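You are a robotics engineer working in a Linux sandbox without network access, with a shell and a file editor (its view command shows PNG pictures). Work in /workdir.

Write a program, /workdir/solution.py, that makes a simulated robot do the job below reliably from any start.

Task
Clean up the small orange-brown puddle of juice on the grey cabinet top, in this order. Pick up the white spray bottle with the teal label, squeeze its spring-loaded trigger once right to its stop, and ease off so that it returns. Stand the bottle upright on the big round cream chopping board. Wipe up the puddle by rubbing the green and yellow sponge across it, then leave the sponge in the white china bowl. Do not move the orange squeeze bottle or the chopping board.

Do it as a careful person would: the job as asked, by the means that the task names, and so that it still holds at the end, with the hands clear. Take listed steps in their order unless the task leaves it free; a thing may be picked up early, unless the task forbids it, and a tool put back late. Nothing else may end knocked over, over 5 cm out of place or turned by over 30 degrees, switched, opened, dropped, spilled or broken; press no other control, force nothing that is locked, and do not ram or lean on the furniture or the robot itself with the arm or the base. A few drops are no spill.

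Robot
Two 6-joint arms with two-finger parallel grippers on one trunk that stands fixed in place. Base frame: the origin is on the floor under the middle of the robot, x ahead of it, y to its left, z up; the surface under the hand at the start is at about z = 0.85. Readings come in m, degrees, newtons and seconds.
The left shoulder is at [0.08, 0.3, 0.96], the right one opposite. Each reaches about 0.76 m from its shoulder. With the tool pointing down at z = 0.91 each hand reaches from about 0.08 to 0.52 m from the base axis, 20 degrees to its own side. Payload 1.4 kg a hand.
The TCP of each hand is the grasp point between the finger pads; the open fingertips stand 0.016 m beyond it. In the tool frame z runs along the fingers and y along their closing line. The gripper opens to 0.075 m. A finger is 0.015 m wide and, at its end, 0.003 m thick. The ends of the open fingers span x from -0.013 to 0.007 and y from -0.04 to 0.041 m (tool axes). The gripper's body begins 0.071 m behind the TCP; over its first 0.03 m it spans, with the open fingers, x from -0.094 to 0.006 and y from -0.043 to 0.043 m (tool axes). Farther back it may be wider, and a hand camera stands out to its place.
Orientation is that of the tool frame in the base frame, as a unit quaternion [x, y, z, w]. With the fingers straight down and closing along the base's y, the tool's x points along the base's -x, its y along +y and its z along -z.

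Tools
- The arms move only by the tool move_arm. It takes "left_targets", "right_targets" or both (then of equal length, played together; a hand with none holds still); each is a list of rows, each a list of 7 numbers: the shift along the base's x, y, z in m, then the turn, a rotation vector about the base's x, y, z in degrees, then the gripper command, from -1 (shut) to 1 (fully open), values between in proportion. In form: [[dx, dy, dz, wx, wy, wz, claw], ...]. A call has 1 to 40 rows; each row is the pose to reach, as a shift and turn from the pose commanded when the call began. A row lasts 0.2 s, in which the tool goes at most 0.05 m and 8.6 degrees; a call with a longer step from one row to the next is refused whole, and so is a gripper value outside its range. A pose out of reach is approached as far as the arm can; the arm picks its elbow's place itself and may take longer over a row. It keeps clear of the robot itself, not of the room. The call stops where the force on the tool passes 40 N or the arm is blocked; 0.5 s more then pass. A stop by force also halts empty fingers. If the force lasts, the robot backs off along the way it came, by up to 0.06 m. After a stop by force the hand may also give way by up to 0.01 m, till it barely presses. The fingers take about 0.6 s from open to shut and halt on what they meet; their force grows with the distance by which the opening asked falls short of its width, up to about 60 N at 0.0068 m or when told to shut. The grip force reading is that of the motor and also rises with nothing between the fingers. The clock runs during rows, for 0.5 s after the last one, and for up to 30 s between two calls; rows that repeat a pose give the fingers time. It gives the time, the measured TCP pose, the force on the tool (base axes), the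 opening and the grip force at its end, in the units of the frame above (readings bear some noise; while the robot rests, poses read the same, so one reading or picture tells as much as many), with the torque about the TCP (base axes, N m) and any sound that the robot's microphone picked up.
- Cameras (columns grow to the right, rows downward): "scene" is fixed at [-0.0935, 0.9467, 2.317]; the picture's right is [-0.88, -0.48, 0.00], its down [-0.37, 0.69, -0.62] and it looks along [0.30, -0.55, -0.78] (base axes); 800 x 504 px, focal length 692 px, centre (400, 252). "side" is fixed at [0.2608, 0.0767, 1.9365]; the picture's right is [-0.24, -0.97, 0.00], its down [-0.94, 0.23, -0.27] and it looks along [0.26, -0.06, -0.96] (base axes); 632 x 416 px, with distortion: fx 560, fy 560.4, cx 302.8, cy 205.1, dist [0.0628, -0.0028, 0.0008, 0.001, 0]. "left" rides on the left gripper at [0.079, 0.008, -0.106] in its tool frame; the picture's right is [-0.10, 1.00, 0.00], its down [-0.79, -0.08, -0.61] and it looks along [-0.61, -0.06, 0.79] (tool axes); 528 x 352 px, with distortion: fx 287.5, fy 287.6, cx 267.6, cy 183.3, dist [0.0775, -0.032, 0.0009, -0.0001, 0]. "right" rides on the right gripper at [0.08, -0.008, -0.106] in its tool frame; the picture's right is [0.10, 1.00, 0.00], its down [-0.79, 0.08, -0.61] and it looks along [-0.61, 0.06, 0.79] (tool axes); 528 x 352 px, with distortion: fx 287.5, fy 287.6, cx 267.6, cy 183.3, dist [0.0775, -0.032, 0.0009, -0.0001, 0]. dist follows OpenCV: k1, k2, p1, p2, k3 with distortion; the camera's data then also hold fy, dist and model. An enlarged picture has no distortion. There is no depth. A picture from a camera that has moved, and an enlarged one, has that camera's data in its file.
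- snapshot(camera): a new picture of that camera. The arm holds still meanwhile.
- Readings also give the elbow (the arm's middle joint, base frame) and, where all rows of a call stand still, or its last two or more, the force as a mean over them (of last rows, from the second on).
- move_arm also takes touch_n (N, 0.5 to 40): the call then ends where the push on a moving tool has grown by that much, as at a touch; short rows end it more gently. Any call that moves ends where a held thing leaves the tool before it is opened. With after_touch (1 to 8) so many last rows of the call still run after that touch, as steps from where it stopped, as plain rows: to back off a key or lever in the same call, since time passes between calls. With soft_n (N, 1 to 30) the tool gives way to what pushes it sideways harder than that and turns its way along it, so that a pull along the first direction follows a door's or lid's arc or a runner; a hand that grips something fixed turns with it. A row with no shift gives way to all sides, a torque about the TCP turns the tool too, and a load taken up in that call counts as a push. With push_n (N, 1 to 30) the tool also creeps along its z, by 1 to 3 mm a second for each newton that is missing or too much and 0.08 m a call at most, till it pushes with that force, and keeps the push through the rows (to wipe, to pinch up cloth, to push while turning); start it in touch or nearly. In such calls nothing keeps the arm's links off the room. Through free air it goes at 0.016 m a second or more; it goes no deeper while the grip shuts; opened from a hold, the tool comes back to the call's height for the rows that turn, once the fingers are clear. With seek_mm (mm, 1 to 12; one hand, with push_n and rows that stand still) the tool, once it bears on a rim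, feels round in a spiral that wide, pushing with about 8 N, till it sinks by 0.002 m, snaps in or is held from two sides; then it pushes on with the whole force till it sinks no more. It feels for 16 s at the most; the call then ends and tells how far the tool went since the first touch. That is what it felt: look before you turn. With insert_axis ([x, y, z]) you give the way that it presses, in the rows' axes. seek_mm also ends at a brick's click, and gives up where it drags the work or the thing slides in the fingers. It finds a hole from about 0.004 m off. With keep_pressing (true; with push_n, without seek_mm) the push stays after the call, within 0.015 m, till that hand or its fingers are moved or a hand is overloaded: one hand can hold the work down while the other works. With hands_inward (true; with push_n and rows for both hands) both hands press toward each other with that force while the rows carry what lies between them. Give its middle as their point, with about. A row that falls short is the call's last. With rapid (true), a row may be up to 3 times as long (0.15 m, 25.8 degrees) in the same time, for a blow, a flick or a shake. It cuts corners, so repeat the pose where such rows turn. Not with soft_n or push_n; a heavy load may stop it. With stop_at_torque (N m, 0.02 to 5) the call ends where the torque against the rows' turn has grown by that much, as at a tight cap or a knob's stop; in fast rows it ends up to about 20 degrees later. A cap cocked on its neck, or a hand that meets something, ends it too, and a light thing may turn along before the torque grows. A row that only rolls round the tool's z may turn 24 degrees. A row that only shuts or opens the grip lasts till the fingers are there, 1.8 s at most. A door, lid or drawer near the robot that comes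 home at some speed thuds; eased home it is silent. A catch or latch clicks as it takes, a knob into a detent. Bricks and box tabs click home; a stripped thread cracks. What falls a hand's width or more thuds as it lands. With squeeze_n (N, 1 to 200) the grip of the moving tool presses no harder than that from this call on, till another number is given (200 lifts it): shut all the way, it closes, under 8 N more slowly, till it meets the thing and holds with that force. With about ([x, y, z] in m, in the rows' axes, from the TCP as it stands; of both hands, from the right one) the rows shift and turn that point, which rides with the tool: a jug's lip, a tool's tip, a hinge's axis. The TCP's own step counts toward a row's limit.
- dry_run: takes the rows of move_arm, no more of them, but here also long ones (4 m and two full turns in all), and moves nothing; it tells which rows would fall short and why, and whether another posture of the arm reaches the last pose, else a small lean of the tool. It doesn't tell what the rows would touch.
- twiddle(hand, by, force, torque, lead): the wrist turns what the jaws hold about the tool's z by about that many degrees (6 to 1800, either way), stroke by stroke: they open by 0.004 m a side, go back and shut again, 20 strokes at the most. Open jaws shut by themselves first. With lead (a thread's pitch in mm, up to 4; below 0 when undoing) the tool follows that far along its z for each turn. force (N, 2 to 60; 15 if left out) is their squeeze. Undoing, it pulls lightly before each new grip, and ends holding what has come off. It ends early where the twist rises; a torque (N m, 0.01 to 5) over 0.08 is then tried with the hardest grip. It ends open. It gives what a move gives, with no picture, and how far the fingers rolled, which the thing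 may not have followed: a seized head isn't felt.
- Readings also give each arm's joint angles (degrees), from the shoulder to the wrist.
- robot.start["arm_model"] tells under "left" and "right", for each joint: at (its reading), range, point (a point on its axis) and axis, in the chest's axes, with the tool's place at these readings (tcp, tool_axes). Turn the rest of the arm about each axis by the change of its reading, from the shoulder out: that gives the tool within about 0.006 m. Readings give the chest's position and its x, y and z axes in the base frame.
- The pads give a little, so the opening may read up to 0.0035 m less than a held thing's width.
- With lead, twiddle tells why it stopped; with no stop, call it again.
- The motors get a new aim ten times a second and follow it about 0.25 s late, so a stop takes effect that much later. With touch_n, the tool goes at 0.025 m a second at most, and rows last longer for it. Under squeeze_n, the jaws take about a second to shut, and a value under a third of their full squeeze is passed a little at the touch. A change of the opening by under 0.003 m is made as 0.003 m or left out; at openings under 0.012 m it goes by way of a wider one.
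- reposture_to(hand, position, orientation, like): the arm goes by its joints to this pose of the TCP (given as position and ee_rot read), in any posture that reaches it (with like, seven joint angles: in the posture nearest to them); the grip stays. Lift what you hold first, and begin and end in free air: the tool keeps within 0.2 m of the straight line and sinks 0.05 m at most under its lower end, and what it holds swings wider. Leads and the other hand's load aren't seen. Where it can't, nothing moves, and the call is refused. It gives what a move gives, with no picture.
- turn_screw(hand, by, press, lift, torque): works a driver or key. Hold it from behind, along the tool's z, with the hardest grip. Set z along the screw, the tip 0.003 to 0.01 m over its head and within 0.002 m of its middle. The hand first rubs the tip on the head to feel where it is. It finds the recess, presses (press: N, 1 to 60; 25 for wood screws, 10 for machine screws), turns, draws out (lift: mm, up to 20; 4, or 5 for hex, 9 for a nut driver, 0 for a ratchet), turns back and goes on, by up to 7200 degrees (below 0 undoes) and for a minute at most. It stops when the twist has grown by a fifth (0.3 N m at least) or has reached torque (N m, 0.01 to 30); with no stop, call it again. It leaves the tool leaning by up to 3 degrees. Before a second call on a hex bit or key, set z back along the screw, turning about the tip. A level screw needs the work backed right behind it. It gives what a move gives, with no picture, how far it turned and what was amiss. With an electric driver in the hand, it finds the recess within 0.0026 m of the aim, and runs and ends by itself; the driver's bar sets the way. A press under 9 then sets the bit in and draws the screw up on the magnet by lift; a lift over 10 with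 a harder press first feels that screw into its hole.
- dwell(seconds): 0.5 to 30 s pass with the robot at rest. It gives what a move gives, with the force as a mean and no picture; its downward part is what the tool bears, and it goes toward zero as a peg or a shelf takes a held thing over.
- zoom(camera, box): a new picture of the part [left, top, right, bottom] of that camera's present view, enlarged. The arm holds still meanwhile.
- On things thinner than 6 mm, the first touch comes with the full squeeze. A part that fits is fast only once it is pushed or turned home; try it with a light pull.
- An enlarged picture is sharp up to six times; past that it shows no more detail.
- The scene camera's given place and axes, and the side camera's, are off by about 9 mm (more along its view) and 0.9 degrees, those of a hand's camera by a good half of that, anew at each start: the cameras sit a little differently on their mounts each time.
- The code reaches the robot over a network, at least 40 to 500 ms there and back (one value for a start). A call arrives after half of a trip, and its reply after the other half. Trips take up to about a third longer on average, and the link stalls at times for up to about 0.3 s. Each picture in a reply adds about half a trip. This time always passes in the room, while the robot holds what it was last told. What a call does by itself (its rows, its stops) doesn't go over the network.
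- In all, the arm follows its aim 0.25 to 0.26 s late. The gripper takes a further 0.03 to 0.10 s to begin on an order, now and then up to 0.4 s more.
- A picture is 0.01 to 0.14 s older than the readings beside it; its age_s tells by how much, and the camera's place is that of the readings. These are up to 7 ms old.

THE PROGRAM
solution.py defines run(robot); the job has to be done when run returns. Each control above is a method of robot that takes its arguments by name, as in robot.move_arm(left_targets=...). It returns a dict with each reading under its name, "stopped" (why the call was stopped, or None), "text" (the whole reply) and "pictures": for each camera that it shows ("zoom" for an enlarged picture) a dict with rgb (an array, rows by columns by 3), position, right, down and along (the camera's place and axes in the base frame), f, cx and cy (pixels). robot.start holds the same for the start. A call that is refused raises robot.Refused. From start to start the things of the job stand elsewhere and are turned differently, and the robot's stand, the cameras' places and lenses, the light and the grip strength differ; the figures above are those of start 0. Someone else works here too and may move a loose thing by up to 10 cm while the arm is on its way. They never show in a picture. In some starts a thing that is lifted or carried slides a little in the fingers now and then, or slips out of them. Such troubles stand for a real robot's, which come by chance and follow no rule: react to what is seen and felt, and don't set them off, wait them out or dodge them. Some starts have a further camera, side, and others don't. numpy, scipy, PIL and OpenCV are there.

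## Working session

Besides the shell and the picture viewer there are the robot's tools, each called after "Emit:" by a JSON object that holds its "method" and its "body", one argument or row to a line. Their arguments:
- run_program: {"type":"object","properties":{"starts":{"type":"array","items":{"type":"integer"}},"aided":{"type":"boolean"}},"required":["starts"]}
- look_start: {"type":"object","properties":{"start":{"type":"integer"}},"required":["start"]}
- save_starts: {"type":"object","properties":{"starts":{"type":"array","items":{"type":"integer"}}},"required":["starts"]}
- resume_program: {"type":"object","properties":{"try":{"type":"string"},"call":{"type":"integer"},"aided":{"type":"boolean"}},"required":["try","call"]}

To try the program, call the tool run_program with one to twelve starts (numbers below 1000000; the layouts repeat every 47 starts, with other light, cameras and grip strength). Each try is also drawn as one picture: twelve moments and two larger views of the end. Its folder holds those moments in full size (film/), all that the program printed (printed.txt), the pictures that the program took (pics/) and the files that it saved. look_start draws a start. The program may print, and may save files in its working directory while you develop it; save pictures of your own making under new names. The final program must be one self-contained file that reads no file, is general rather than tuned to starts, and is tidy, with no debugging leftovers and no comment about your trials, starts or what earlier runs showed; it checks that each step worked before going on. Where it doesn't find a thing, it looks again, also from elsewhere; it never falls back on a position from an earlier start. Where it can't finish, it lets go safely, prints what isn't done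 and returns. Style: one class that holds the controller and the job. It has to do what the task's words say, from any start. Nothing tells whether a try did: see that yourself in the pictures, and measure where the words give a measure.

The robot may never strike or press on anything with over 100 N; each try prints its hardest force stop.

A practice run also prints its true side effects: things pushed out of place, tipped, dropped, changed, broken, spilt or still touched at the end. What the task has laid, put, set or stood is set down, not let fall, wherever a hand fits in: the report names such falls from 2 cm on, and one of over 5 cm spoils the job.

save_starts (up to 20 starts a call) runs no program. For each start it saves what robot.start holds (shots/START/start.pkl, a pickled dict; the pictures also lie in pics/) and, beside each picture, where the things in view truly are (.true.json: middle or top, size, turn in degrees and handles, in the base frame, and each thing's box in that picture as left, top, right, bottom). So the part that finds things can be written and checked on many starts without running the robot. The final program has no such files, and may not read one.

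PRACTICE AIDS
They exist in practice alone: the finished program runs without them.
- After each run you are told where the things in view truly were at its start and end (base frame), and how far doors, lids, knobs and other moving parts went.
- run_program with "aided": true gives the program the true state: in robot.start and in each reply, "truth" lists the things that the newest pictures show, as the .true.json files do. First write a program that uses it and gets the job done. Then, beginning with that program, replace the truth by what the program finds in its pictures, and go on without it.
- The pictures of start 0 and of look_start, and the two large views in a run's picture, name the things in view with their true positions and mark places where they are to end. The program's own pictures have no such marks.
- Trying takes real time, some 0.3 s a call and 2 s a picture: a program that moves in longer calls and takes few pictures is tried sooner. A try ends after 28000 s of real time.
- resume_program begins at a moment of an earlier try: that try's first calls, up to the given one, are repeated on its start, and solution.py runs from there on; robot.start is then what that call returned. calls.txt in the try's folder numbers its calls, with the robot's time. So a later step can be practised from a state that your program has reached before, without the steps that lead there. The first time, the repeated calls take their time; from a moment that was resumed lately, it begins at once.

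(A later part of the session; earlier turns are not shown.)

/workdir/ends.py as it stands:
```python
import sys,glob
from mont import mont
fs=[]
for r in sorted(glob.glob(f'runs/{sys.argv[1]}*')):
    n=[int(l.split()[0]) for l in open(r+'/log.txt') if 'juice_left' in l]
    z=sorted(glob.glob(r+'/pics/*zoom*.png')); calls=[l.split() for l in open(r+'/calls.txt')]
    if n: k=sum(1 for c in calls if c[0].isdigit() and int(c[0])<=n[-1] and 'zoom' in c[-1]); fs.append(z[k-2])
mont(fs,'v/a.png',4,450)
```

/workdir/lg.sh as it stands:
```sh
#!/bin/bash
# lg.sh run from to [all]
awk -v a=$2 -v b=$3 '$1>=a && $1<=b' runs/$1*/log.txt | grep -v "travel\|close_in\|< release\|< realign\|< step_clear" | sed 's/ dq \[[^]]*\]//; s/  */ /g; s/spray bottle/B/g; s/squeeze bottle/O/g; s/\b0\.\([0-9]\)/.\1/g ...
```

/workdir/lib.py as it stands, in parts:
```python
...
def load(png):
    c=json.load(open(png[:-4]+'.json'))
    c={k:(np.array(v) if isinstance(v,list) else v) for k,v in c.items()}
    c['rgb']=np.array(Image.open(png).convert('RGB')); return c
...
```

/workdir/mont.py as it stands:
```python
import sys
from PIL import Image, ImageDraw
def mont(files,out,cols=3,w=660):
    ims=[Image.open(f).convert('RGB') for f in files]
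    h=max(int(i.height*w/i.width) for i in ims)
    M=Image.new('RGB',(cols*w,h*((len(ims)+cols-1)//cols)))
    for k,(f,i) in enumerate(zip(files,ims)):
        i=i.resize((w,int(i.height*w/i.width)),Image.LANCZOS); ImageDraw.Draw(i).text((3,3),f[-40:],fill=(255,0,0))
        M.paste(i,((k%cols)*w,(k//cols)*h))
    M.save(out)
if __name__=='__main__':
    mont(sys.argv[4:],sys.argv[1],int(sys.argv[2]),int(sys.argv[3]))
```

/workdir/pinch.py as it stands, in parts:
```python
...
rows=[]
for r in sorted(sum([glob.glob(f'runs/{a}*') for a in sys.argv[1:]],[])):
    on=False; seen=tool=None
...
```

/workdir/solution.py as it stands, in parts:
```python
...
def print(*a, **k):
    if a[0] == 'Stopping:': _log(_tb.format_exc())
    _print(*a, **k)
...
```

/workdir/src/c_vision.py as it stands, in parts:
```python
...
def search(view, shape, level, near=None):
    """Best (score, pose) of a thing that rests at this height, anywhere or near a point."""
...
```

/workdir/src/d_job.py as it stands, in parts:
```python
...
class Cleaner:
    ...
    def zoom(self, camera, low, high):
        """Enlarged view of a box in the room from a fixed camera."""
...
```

```bash
cd /workdir && for s in 66 61 54 5; do echo == $s; grep "wetview\|juice_left" runs/021_start$s/log.txt | head -9 | cut -c1-100; done; python mont.py v/a.png 6 320 $(for s in 66 61 54 5; do ls runs/021_start$s/wet_*.png | head -6; done)
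```

```text
== 66
 63  wetview seen 0.79 max 0.42 [ 96.033 123.888 107.213]
 67  wetview seen 0.16 max 0.99 [173.18  169.461 176.345]
 71  wetview seen 0.99 max 0.35 [ 96.443 124.755 107.472]
 71 < juice_left right = arr(498, 3) 
 82  wetview seen 0.39 max 0.00 [132.073 126.822 129.57 ]
 86  wetview seen 0.33 max 0.03 [168.751 163.503 167.979]
 90  wetview seen 0.60 max 0.00 [80.27  95.67  84.751]
 90 < juice_left right = arr(393, 3) 
102  wetview seen 0.13 max 0.00 [147.233 141.733 145.621]
== 61
 76  wetview seen 0.33 max 1.00 [178.09  172.515 166.941]
 80  wetview seen 0.44 max 1.00 [190.486 187.739 188.117]
 84  wetview seen 0.68 max 0.60 [ 87.549 110.246  93.534]
 84 < juice_left right = arr(374, 3) 
 96  wetview seen 0.78 max 0.00 [146.382 143.152 142.325]
100  wetview seen 0.56 max 0.00 [208.98  205.867 205.914]
104  wetview seen 0.90 max 0.00 [ 95.897 117.791 101.984]
104 < juice_left right = arr(374, 3) 
116  wetview seen 0.78 max 0.00 [149.561 146.226 145.316]
== 54
 78  wetview seen 0.61 max 1.00 [77.966 88.378 74.028]
 82  wetview seen 0.36 max 1.00 [177.409 166.639 158.766]
 86  wetview seen 0.63 max 1.00 [76.77  87.115 73.049]
 86 < juice_left right = arr(384, 3) 
 97  wetview seen 0.13 max 0.00 [101.818  99.781  86.793]
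101  wetview seen 0.39 max 0.01 [151.094 138.58  125.684]
105  wetview seen 0.47 max 0.00 [116.365 115.06  100.301]
105 < juice_left right = arr(384, 3) 
116  wetview seen 0.12 max 0.00 [87.478 90.196 77.131]
== 5
 93  wetview seen 0.12 max 0.00 [124.907 114.053 102.959]
 97  wetview seen 0.49 max 1.00 [169.14  157.196 144.845]
100  wetview seen 0.49 max 1.00 [159.712 148.461 137.173]
100 < juice_left right = arr(383, 3) 
112  wetview seen 0.43 max 0.00 [170.176 159.232 148.735]
116  wetview seen 0.83 max 0.01 [174.654 164.382 156.178]
120  wetview seen 0.76 max 0.59 [180.229 168.648 157.299]
120 < juice_left right = arr(383, 3) 
132  wetview seen 0.45 max 0.00 [161.102 150.711 140.613]
```

View /workdir/v/a.png

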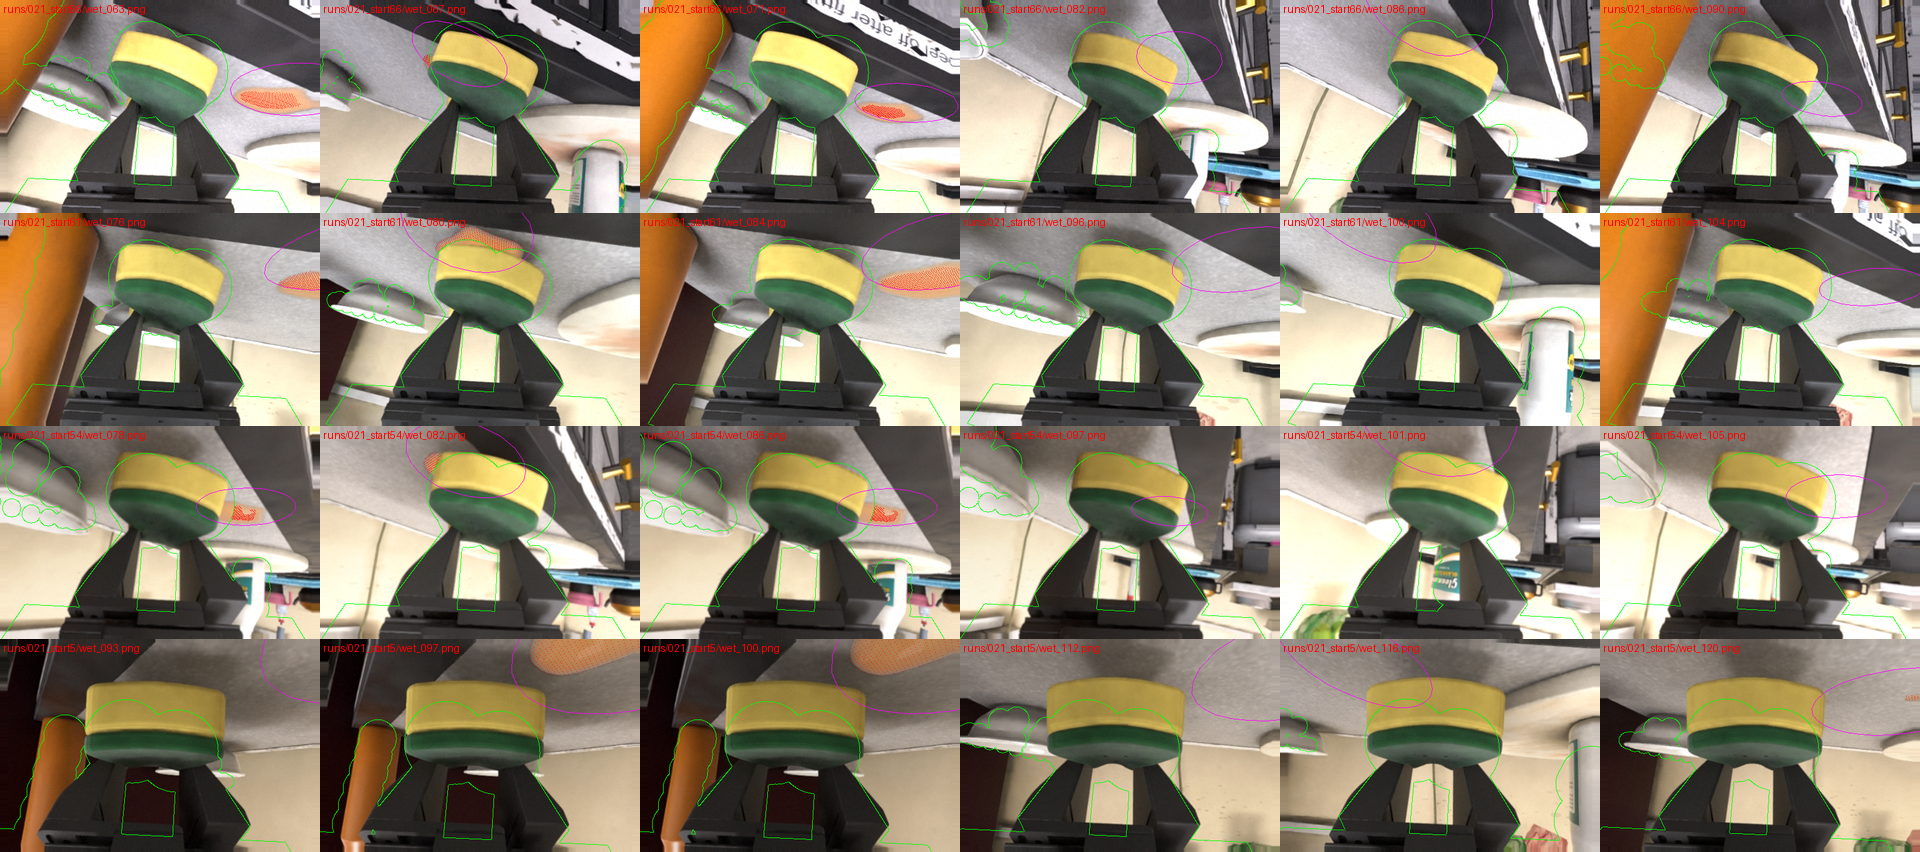

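```bash
cd /workdir; grep "wetview\|juice_left" runs/021_start5/log.txt | cut -c1-60; python - <<'E'
import glob
from mont import mont
r='runs/021_start5'
z=sorted(glob.glob(r+'/pics/*right.png')); calls=[l.split() for l in open(r+'/calls.txt')]
print(len(z), z[-16:])
mont(z[-12:-3],'v/a.png',3,528)
E
```

```text
 93  wetview seen 0.12 max 0.00 [124.907 114.053 102.959]
 97  wetview seen 0.49 max 1.00 [169.14  157.196 144.845]
100  wetview seen 0.49 max 1.00 [159.712 148.461 137.173]
100 < juice_left right = arr(383, 3) 
112  wetview seen 0.43 max 0.00 [170.176 159.232 148.735]
116  wetview seen 0.83 max 0.01 [174.654 164.382 156.178]
120  wetview seen 0.76 max 0.59 [180.229 168.648 157.299]
120 < juice_left right = arr(383, 3) 
132  wetview seen 0.45 max 0.00 [161.102 150.711 140.613]
136  wetview seen 0.79 max 0.01 [149.678 140.733 133.472]
140  wetview seen 0.74 max 0.46 [166.147 155.328 144.836]
140 < juice_left right = arr(383, 3) 
152  wetview seen 0.39 max 0.00 [164.99  154.269 144.076]
156  wetview seen 0.79 max 0.89 [171.471 161.504 153.431]
160  wetview seen 0.75 max 0.57 [166.391 155.504 144.812]
160 < juice_left right = arr(383, 3) 
172  wetview seen 0.45 max 0.00 [167.855 157.046 146.548]
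176  wetview seen 0.84 max 0.00 [162.8   153.25  145.541]
180  wetview seen 0.77 max 0.43 [170.782 159.876 149.466]
180 < juice_left right = arr(383, 3) 
34 ['runs/021_start5/pics/106_right.png', 'runs/021_start5/pics/111_right.png', 'runs/021_start5/pics/116_right.png', 'runs/021_start5/pics/119_right.png', 'runs/021_start5/pics/134_right.png', 'runs/021_start5/pics/139_right.png', 'runs/021_start5/pics/143_right.png', 'runs/021_start5/pics/157_right.png', 'runs/021_start5/pics/162_right.png', 'runs/021_start5/pics/166_right.png', 'runs/021_start5/pics/180_right.png', 'runs/021_start5/pics/184_right.png', 'runs/021_start5/pics/188_right.png', 'runs/021_start5/pics/202_right.png', 'runs/021_start5/pics/206_right.png', 'runs/021_start5/pics/211_right.png']
```

View /workdir/v/a.png

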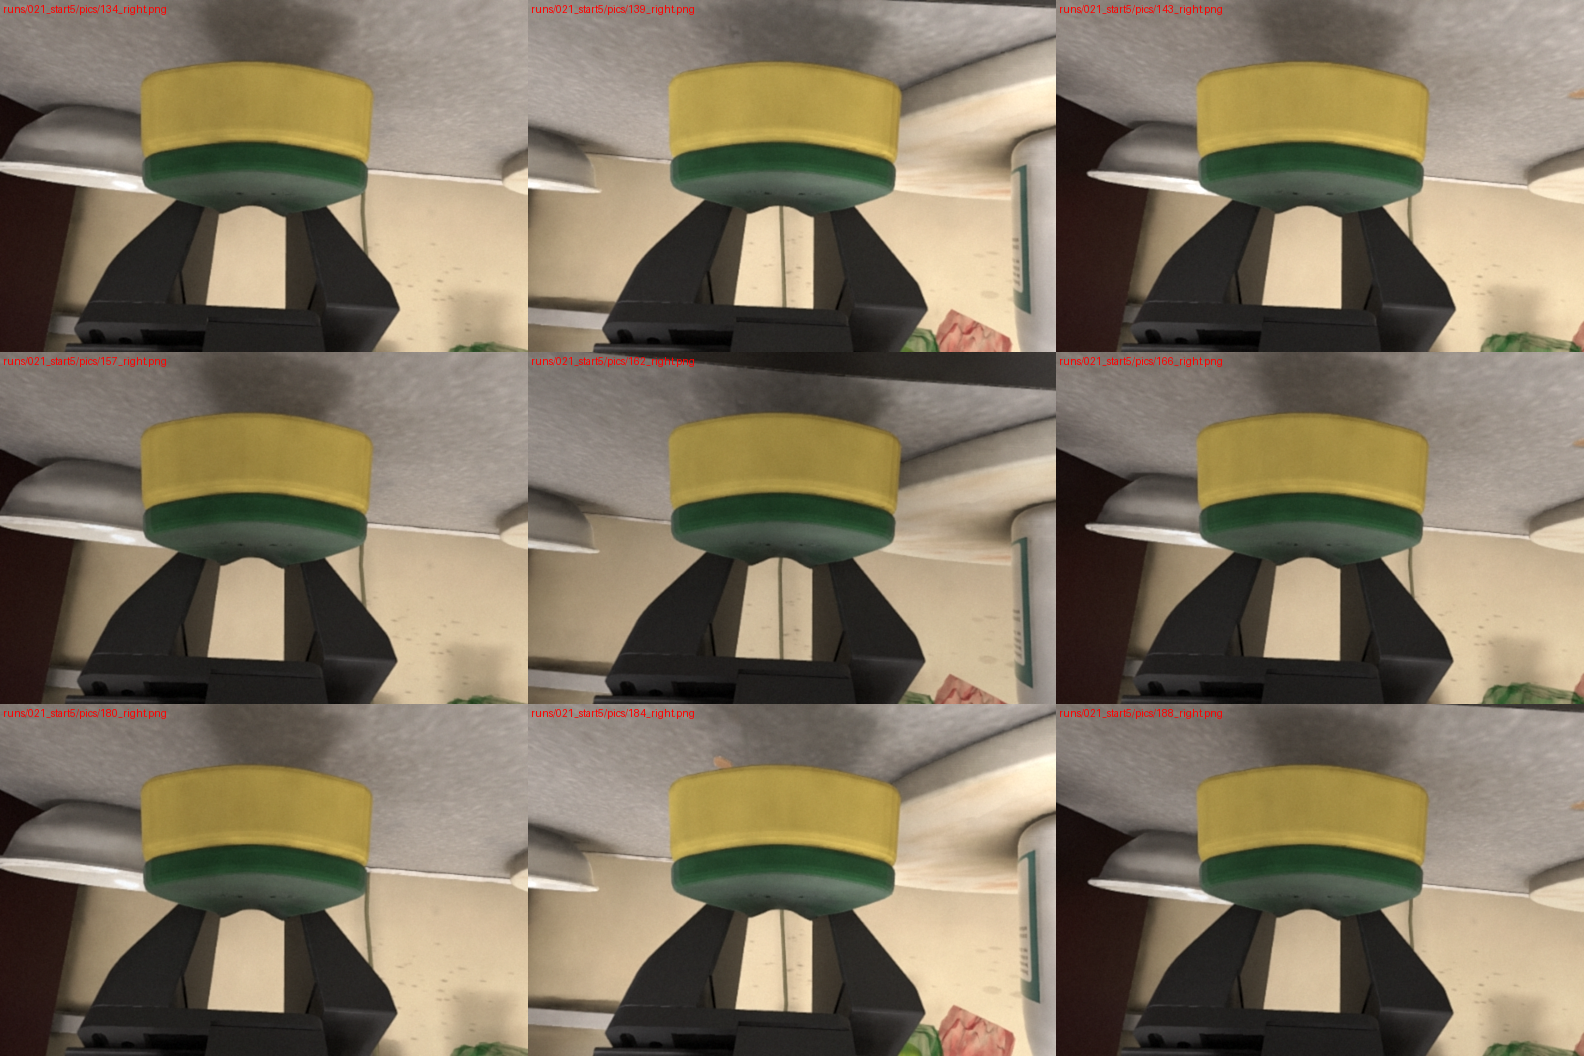

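```bash
cd /workdir && ./lg.sh 021_start5/ 76 111 | cut -c1-170 | grep -v "route\|track"; python - <<'E'
import glob
from mont import mont
r='runs/021_start5'
z=sorted(glob.glob(r+'/pics/*zoom.png'))
print([x[-12:] for x in z])
mont([z[0],z[-2]],'v/b.png',2,900)
E
python ends.py 020
```

```text
['009_zoom.png', '010_zoom.png', '011_zoom.png', '013_zoom.png', '014_zoom.png', '015_zoom.png', '016_zoom.png', '018_zoom.png', '035_zoom.png', '038_zoom.png', '039_zoom.png', '040_zoom.png', '042_zoom.png', '079_zoom.png', '085_zoom.png', '088_zoom.png', '089_zoom.png', '090_zoom.png', '092_zoom.png', '109_zoom.png', '110_zoom.png', '114_zoom.png', '115_zoom.png', '117_zoom.png', '118_zoom.png', '132_zoom.png', '133_zoom.png', '137_zoom.png', '138_zoom.png', '141_zoom.png', '142_zoom.png', '155_zoom.png', '156_zoom.png', '159_zoom.png', '160_zoom.png', '164_zoom.png', '165_zoom.png', '178_zoom.png', '179_zoom.png', '182_zoom.png', '183_zoom.png', '186_zoom.png', '187_zoom.png', '200_zoom.png', '201_zoom.png', '204_zoom.png', '205_zoom.png', '209_zoom.png', '210_zoom.png', '212_zoom.png', '213_zoom.png', '216_zoom.png', '217_zoom.png', '224_zoom.png', '225_zoom.png']awk: fatal: cannot open file `runs/021_start5/*/log.txt' for reading: No such file or directory
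```

View /workdir/v/b.png

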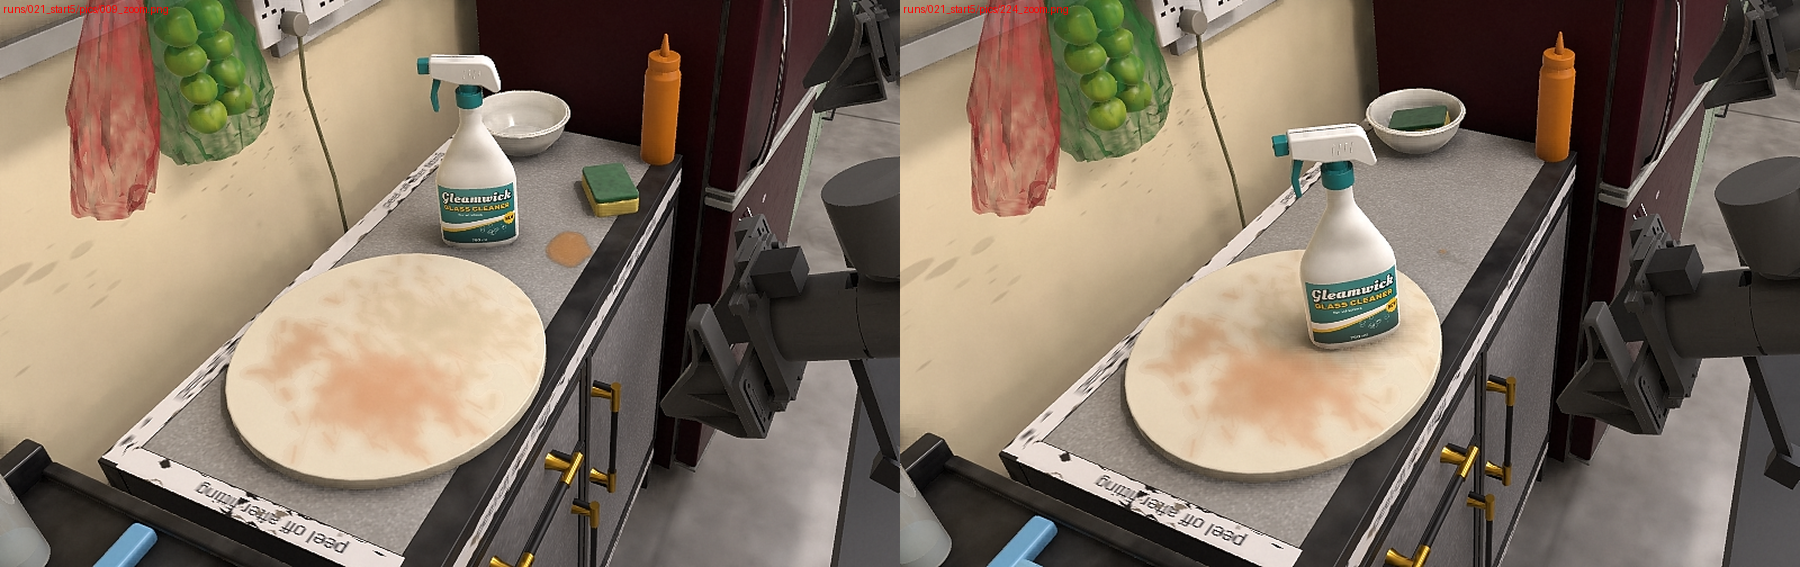

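View /workdir/v/a.png

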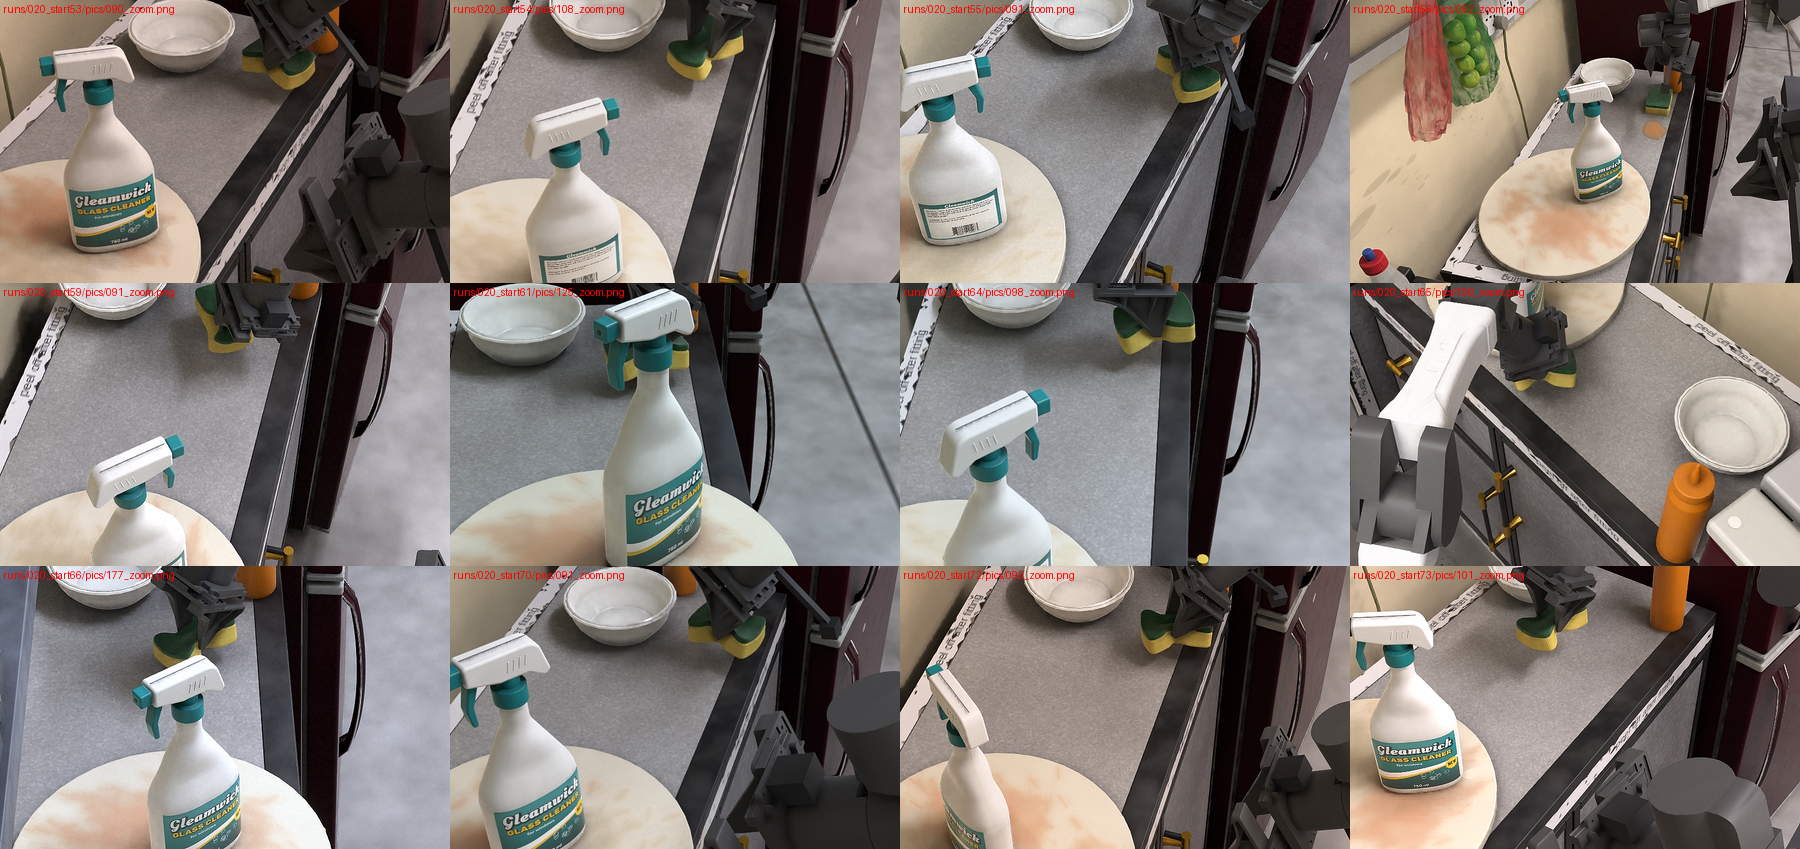

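```bash
cd /workdir && sed -i 's#runs/$1\*/log.txt#$(ls -d runs/$1* | head -1)/log.txt#' lg.sh && ./lg.sh 021_start5 76 111 | cut -c1-170 | grep -v "route\|track"; grep "INTOOL sponge" runs/021_start*/log.txt | awk '{k=$1; sub(/:.*/,"",k); if (c[k]++%9==0) print}' | cut -c6-100 | head -30
```

```text
 76 < spot sponge = (.845,<.5703 -.2160 .8660 o 126 0 0>) TRUE [.552, -.219, .866] yaw 125 top .882 
 77 < sight_of right sponge = <.5442 -.2201 .8673 o 128 -1 1> TRUE [.552, -.219, .866] yaw 125 top .882 
 78 . 122.3 r 4 <.5298 -.2017 .9111 t -52 45 -2> e [-1 -1 -3] F6 lag5 w .0748 .2 
 79 . 123.3 r 2 <.5303 -.2007 .9114 t -52 45 -2> e [ 0 0 -2] F5 lag7 w .0748 .1 
 80 . 124.3 r 2 <.5307 -.2016 .9129 t -52 45 -2> e [ 0 0 -1] F2 lag10 w .0748 .0 
 81 < sight_of right sponge = <.5471 -.2238 .8630 o 129 -1 6> TRUE [.552, -.219, .866] yaw 125 top .882 
 82 . 125.4 r 2 <.5367 -.2041 .9104 t -51 46 -6> e [ 0 -1 1] F10 lag2 w .0748 .1 
 83 < sight_of right sponge = <.5471 -.2235 .8642 o 128 -2 6> TRUE [.552, -.219, .866] yaw 125 top .882 
 84 . 127.4 r 6 <.5488 -.2258 .8735 t -52 45 -6> e [ 1 -2 2] F3 lag7 w .0748 .1 
 85 . 128.4 r 2 <.5481 -.2230 .8718 t -51 46 -6> e [0 0 0] F6 lag4 w .0748 .1 
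 86 < sight_of right sponge = <.5619 -.2260 .8526 o 129 -4 6> TRUE [.552, -.219, .866] yaw 125 top .882 
 87 . 129.8 r 3 <.5622 -.2262 .8629 t -51 48 -6> e [-1 0 2] F7 lag4 w .0748 .1 
 88 < sight_of right sponge = <.5650 -.2289 .8546 o 131 -2 6> TRUE [.553, -.219, .866] yaw 126 top .882 
 88 > realign [-.006 -.011 -.012]
 89 . 133.9 r 2 <.5644 -.2259 .8632 t -51 48 -6> e [1 0 3] F2 lag4 w .0427 8.3 
 89 < take_hold right sponge = True 
 90 . 136.1 r 5 <.5566 -.2110 .8935 t -51 48 -6> e [1 0 2] F3 lag8 w .0431 8.1 
 90 < pick_sponge = None 
 91 INTOOL sponge [12. -2. -6.] z .893 tilt None
 92 INTOOL sponge [12. -2. -6.] z .893 tilt None
 93 INTOOL sponge [12. -2. -6.] z .893 tilt None
 93 wetview seen .12 max .00 [124.907 114.053 102.959]
 94 . 139.8 r 13 <.5568 -.1705 .8949 t -51 48 -6> e [2 1 4] F3 lag6 w .0403 8.5 
 95 INTOOL sponge [12. -2. -6.] z .894 tilt None
 96 INTOOL sponge [12. -2. -6.] z .894 tilt None
 97 INTOOL sponge [12. -2. -7.] z .893 tilt None
 97 wetview seen .49 max 1.00 [169.14 157.196 144.845]
 98 INTOOL sponge [12. -2. -7.] z .893 tilt None
 99 INTOOL sponge [12. -2. -7.] z .893 tilt None
100 INTOOL sponge [12. -2. -7.] z .893 tilt None
100 wetview seen .49 max 1.00 [159.712 148.461 137.173]
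100 < juice_left right = arr(383, 3) 
100 > wipe right arr(383, 3) 5
101 . 146.1 r 22 <.5720 -.1451 .8942 t -2 48 -6> e [-1 0 1] F4 lag8 w .0403 8.1 
102 . 147.8 r 5 <.5742 -.1446 .8613 t -2 48 -6> e [1 0 3] F4 lag9 w .0403 8.7 
103 . 149.0 r 2 <.5726 -.1447 .8563 t -2 48 -6> e [-1 0 -2] F7 lag41 w .0405 9.1 
104 . 157.6 r 40 <.5669 -.1085 .8574 t 1 49 -3> e [-7 36 -1] F8 lag42 w .0321 12.3 
105 . 166.2 r 40 <.5737 -.1126 .8573 t 0 48 -3> e [ 0 32 -1] F11 lag41 w .0321 12.1 
106 . 167.0 r 1 <.5732 -.1222 .8567 t 1 48 -3> e [ 0 23 -2] F9 lag42 w .0321 12.5 
107 . 168.0 r 2 <.5761 -.1375 .8598 t -1 48 -5> e [3 7 1] F3 lag11 w .0321 12.3 
108 . 169.3 r 4 <.5731 -.1432 .8963 t -1 49 -6> e [ 0 2 -2] F6 lag13 w .0319 12.2 
108 < wipe = True 
109 . 171.9 r 8 <.6122 -.1865 .8988 t -2 49 -6> e [-1 -2 0] F3 lag7 w .0319 11.1 
110 INTOOL sponge [14. -4. -0.] z .904 tilt None
111 INTOOL sponge [14. -4. -0.] z .904 tilt None
021_start5/log.txt: 91  INTOOL sponge [12. -2. -6.] z 0.893 tilt None
021_start5/log.txt:110  INTOOL sponge [14. -4. -0.] z 0.904 tilt None
021_start5/log.txt:130  INTOOL sponge [14. -4. -1.] z 0.902 tilt None
021_start5/log.txt:150  INTOOL sponge [13. -1. -1.] z 0.907 tilt None
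021_start5/log.txt:170  INTOOL sponge [13. -4.  0.] z 0.901 tilt None
021_start5/log.txt:181  INTOOL sponge [12. -2. -0.] z 0.913 tilt None
021_start54/log.txt: 76  INTOOL sponge [ 2. -2. -3.] z 0.897 tilt None
021_start54/log.txt: 95  INTOOL sponge [ 3. -2. -3.] z 0.905 tilt None
021_start54/log.txt:114  INTOOL sponge [ 3. -2. -4.] z 0.899 tilt None
021_start54/log.txt:133  INTOOL sponge [ 4. -2. -3.] z 0.901 tilt None
021_start54/log.txt:152  INTOOL sponge [ 3. -2. -3.] z 0.904 tilt None
021_start54/log.txt:163  INTOOL sponge [ 3. -3. -4.] z 0.907 tilt None
021_start61/log.txt: 74  INTOOL sponge [-5.  7. -5.] z 0.893 tilt None
021_start61/log.txt: 94  INTOOL sponge [-3.  6. -8.] z 0.891 tilt None
021_start61/log.txt:114  INTOOL sponge [-3.  7. -8.] z 0.892 tilt None
021_start61/log.txt:134  INTOOL sponge [-4.  7. -7.] z 0.894 tilt None
021_start61/log.txt:154  INTOOL sponge [-4.  7. -9.] z 0.892 tilt None
021_start61/log.txt:165  INTOOL sponge [-5.  8. -7.] z 0.893 tilt None
021_start66/log.txt: 61  INTOOL sponge [ 5. -6. -1.] z 0.894 tilt None
021_start66/log.txt: 80  INTOOL sponge [ 3. -4. -2.] z 0.938 tilt None
021_start66/log.txt:100  INTOOL sponge [ 2. -4. -3.] z 0.94 tilt None
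021_start66/log.txt:120  INTOOL sponge [ 2. -5. -2.] z 0.94 tilt None
021_start66/log.txt:140  INTOOL sponge [ 3. -4. -2.] z 0.938 tilt None
021_start66/log.txt:151  INTOOL sponge [ 4. -3. -0.] z 0.905 tilt None
```

```bash
cd /workdir && for r in runs/01[5-9]* runs/020*; do [ -f $r/log.txt ] && echo "$(basename $r | sed 's/_start/:/') $(grep 'juice_left' $r/log.txt | sed 's/.*= //; s/arr//; s/, 3)//; s/(//' | tr -d '\n' | cut -c1-40) $(grep 'INTOOL sponge' $r/log.txt | head -1 | sed 's/.*sponge//; s/ z .*//; s/\.//g')"; done | column -c 200; sed -n '/^def track/,/^def /p' src/c_vision.py; sed -n '/^def refine/,/^def /p' src/c_vision.py
```

```text
def track(view, shape, pose, reach):
    """Best (score, pose) of a thing that is close to the camera and within `reach` of a pose."""
    anchor, guesses = carry(pose, shape["anchor"]), []
    ray = (anchor - view["place"]) / norm(anchor - view["place"])
    for step in np.array([0.0, -0.6, 0.6]) * reach:
        for _, _, pixel in slide(view, shape, [shift(*step * ray) @ pose], reach):
            place = view["place"] + sight(view, pixel) * depth(view, anchor + step * ray)
            guesses.append(shift(*place - anchor) @ pose)
    return best_fit(view, shape, guesses, [0.02, 0.02, 0.02, 2, 2, 4])


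def finger_shift(view):bash: column: command not found
```

```bash
cd /workdir; python - <<'E'
import glob,re,os
out=[]
for r in sorted(glob.glob('runs/01[5-9]*')+glob.glob('runs/020*')):
    if not os.path.exists(r+'/log.txt'): continue
    L=open(r+'/log.txt').read()
    j=[m.replace('arr(','').replace(', 3)','').strip() for m in re.findall(r'juice_left.*?= (.*)',L)]
    it=re.search(r'INTOOL sponge (\[.*?\])',L)
    out.append('%s %s %s'%(r[5:].replace('_start',':'),''.join('N' if x=='None' else '.' if x=='[]' else '<%s>'%x[:6] for x in j),re.sub(r'\s+',' ',it[1].replace('.','')) if it else ''))
print(' | '.join(out))
E
sed -n '/^def outline/,/^def search/p' src/c_vision.py
```

```text
015:13 . [ 3 -3 1] | 015:15 . [ 1 -2 -2] | 015:16 . [ 5 -0 -3] | 015:20 . [ 2 -6 -9] | 015:21   | 015:22 . [-1 -2 2] | 015:23 . [ 3 1 -4] | 015:24 . [ 3 -2 0] | 015:27   | 015:28 . [-1 -5 -2] | 015:29 . [-2 -3 -7] | 016:21 . [-3 3 -8] | 016:27 . [ 1 1 -4] | 016:47 . [ 2 -1 -7] | 016:48 . [-2 2 -4] | 016:49 . [ 4 -3 -5] | 016:50 . [-3 -2 1] | 016:51 . [ 2 -2 -6] | 016:57 . [ 3 0 -5] | 016:58 . [ 0 -7 -10] | 016:62 . [ 1 -4 -1] | 017:47 . [ 1 -0 -1] | 017:48 . [ 1 -2 -4] | 017:57 . [ 2 2 -7] | 018:60 . [ 2 -1 -1] | 018:63 . [11 1 -1] | 018:67 . [ 3 -2 -7] | 018:69   | 018:71   | 018:75 . [ 2 -5 2] | 019:52 . [-2 -4 5] | 019:69 . [-1 -1 3] | 019:71 . [-1 -1 -4] | 020:53 .  | 020:54 .  | 020:55 .  | 020:56 .  | 020:59 .  | 020:61 .  | 020:64 .  | 020:65 .  | 020:66 NNNNNNNNNNNNNNN  | 020:70 .  | 020:72 .  | 020:73 . 
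def outline(view, shape, pose):
    """Points (in the shape's frame) on the visible border of its colour, and their normals in the picture."""
    points, normals, owners = [], [], []
    spacing = max(1.5, 0.6 * shape["grain"] * view["f"] / depth(view, carry(pose, shape["anchor"])))
    for index, (_, vertices) in enumerate(shape["parts"]):
        pixels = np.clip(project(view, carry(pose, vertices)), -2000, 2000)
        hull = cv2.convexHull(pixels.astype(np.float32), returnPoints=False)[:, 0]
        following = np.roll(hull, -1)
        edges = pixels[following] - pixels[hull]
        lengths = norm(edges, axis=1) + 1e-9
        ends = np.cumsum(lengths)
        along = np.arange(spacing / 2, ends[-1], spacing)
        edge = np.searchsorted(ends, along)
        share = ((ends[edge] - along) / lengths[edge])[:, None]
        points.append(share * vertices[hull[edge]] + (1 - share) * vertices[following[edge]])
        normals.append(edges[edge][:, ::-1] * (1, -1) / lengths[edge, None])
        owners.append(np.full(len(edge), index + 1))
    points, normals, owners = np.vstack(points), np.vstack(normals), np.concatenate(owners)
    pixels = project(view, carry(pose, points))
    drawn = paint(view, shape["parts"], pose, view["rgb"].shape[:2])
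    same = np.array([False] + [colour == shape["colour"] for colour, _ in shape["parts"]])
    keep = (in_picture(view, pixels, 10) & (sample(drawn, pixels - 1.5 * normals, 0) == owners)
            & (same[sample(drawn, pixels + 2.5 * normals, 0)] != same[owners]))
    return points[keep], np.where(same[owners, None], normals, -normals)[keep]


def edge_offsets(image, pixels, normals, reach, unit):
    """How far along each normal the image drops most steeply, and how clear that edge is."""
    offsets = np.linspace(-1, 1, 33) * (reach + 0.5) * unit
    profile = sample(image, pixels[:, None] + offsets[:, None] * normals[:, None])
    span = max(1, round(0.4 * unit / (offsets[1] - offsets[0])))
    offsets = offsets[span:-span]
    drop = np.maximum(profile[:, :-2 * span] - profile[:, 2 * span:], 0)
    peak = (drop * (1 - 0.4 * np.abs(offsets) / offsets[-1])).argmax(axis=1)
    mass = drop ** 2 * (np.abs(np.arange(len(offsets)) - peak[:, None]) <= 2 * span)
    return mass @ offsets / (mass.sum(axis=1) + 1e-9), ramp(drop.max(axis=1), 0.06, 0.3)


def fit_outline(view, shape, pose, spread):
    """Pull the shape's outline onto the colour edges; gives the share that fits and the pose.

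    `spread` tells how far the pose may be off: along x, y, z, then about them.
    """
    image, anchor = colour_map(view, shape["colour"]), shape["anchor"]
    spread = np.r_[spread[:3], np.radians(spread[3:])]
    hidden = hidden_map(view, depth(view, carry(pose, anchor)))
    total, agreed = np.zeros(6), 0.0
    for reach in (4, 3, 2, 1.5, 1, 1, 0.75):
        middle = carry(pose, anchor)
        if depth(view, middle) < 0.05:
            return 0.0, pose
        unit = max(2.0, shape["grain"] * view["f"] / depth(view, middle))
        points, normals = outline(view, shape, pose)
        points = carry(pose, points)
        pixels = project(view, points)
        free = sample(hidden, pixels, 0) == 0
        points, normals, pixels = points[free], normals[free], pixels[free]
        if len(points) < 12:
            return 0.0, pose
        miss, strength = edge_offsets(image, pixels, normals, reach, unit)
        weight = strength / (1 + (miss / (0.4 * reach * unit)) ** 2) ** 2 / (0.6 * unit) ** 2
        moves = list(np.eye(3)) + [np.cross(axis, points - middle) for axis in np.eye(3)]
        slope = np.column_stack([((project(view, points + 1e-5 * move) - pixels) * normals).sum(axis=1) / 1e-5
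                                 for move in moves])
        change = np.linalg.solve(slope.T * weight @ slope + np.diag(spread ** -2.0),
                                 slope.T @ (weight * miss) - total / spread ** 2)
        total += change
        pose = pose_from(middle + change[:3], Rotation.from_rotvec(change[3:])) @ shift(*-middle) @ pose
        agreed = float(np.mean((strength > 0.3) & (np.abs(miss) < 0.5 * unit)))
    return agreed, pose


def best_fit(view, shape, guesses, spread):
    """(score, pose) of the guess that matches the picture best once its outline is fitted."""
    best = 0.0, None
    for guess in guesses:
        agreed, pose = fit_outline(view, shape, guess, spread)
        for score, _, _ in slide(view, shape, [pose], 0.0):
            if (score + agreed) / 2 > best[0]:
                best = (score + agreed) / 2, pose
    return best


def search(view, shape, level, near=None):
```

```bash
cd /workdir && cat > specks.py <<'E'
import sys,glob,os,json,re,numpy as np,cv2
tiles=[]
for r in sorted(sum([glob.glob(f'runs/{a}*') for a in sys.argv[1:]],[])):
    if not os.path.exists(r+'/log.txt'): continue
    L=open(r+'/log.txt').read().split('\n')
    n=[int(l.split()[0]) for l in L if '< wipe' in l]
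    if not n: continue
    z=sorted(glob.glob(r+'/pics/*zoom*.png')); calls=[l.split() for l in open(r+'/calls.txt')]
    k=sum(1 for c in calls if c[0].isdigit() and int(c[0])<=n[0] and 'zoom' in c[-1])
    im=cv2.imread(z[k]); h,w=im.shape[:2]; f=json.load(open(z[k][:-4]+'.json'))
    s=int(h*.2); c=im[h//2-s:h//2+s,w//2-s:w//2+s]; c=cv2.resize(c,(170,170),interpolation=cv2.INTER_AREA).astype(float)
    g=np.median(c.reshape(-1,3),axis=0); b=c/g*g.mean(); m=b.mean(axis=2,keepdims=True); b=np.clip(m+3*(b-m),0,255).astype(np.uint8)
    cv2.putText(b,r[6:].replace('_start',':'),(2,12),0,.45,(0,0,255),1); tiles.append(b)
while len(tiles)%10: tiles.append(np.zeros_like(tiles[0]))
cv2.imwrite('v/a.png',np.vstack([np.hstack(tiles[i:i+10]) for i in range(0,len(tiles),10)]))
E
python specks.py 015 016 017 018 019 020 021
```

```text
(no output)
```

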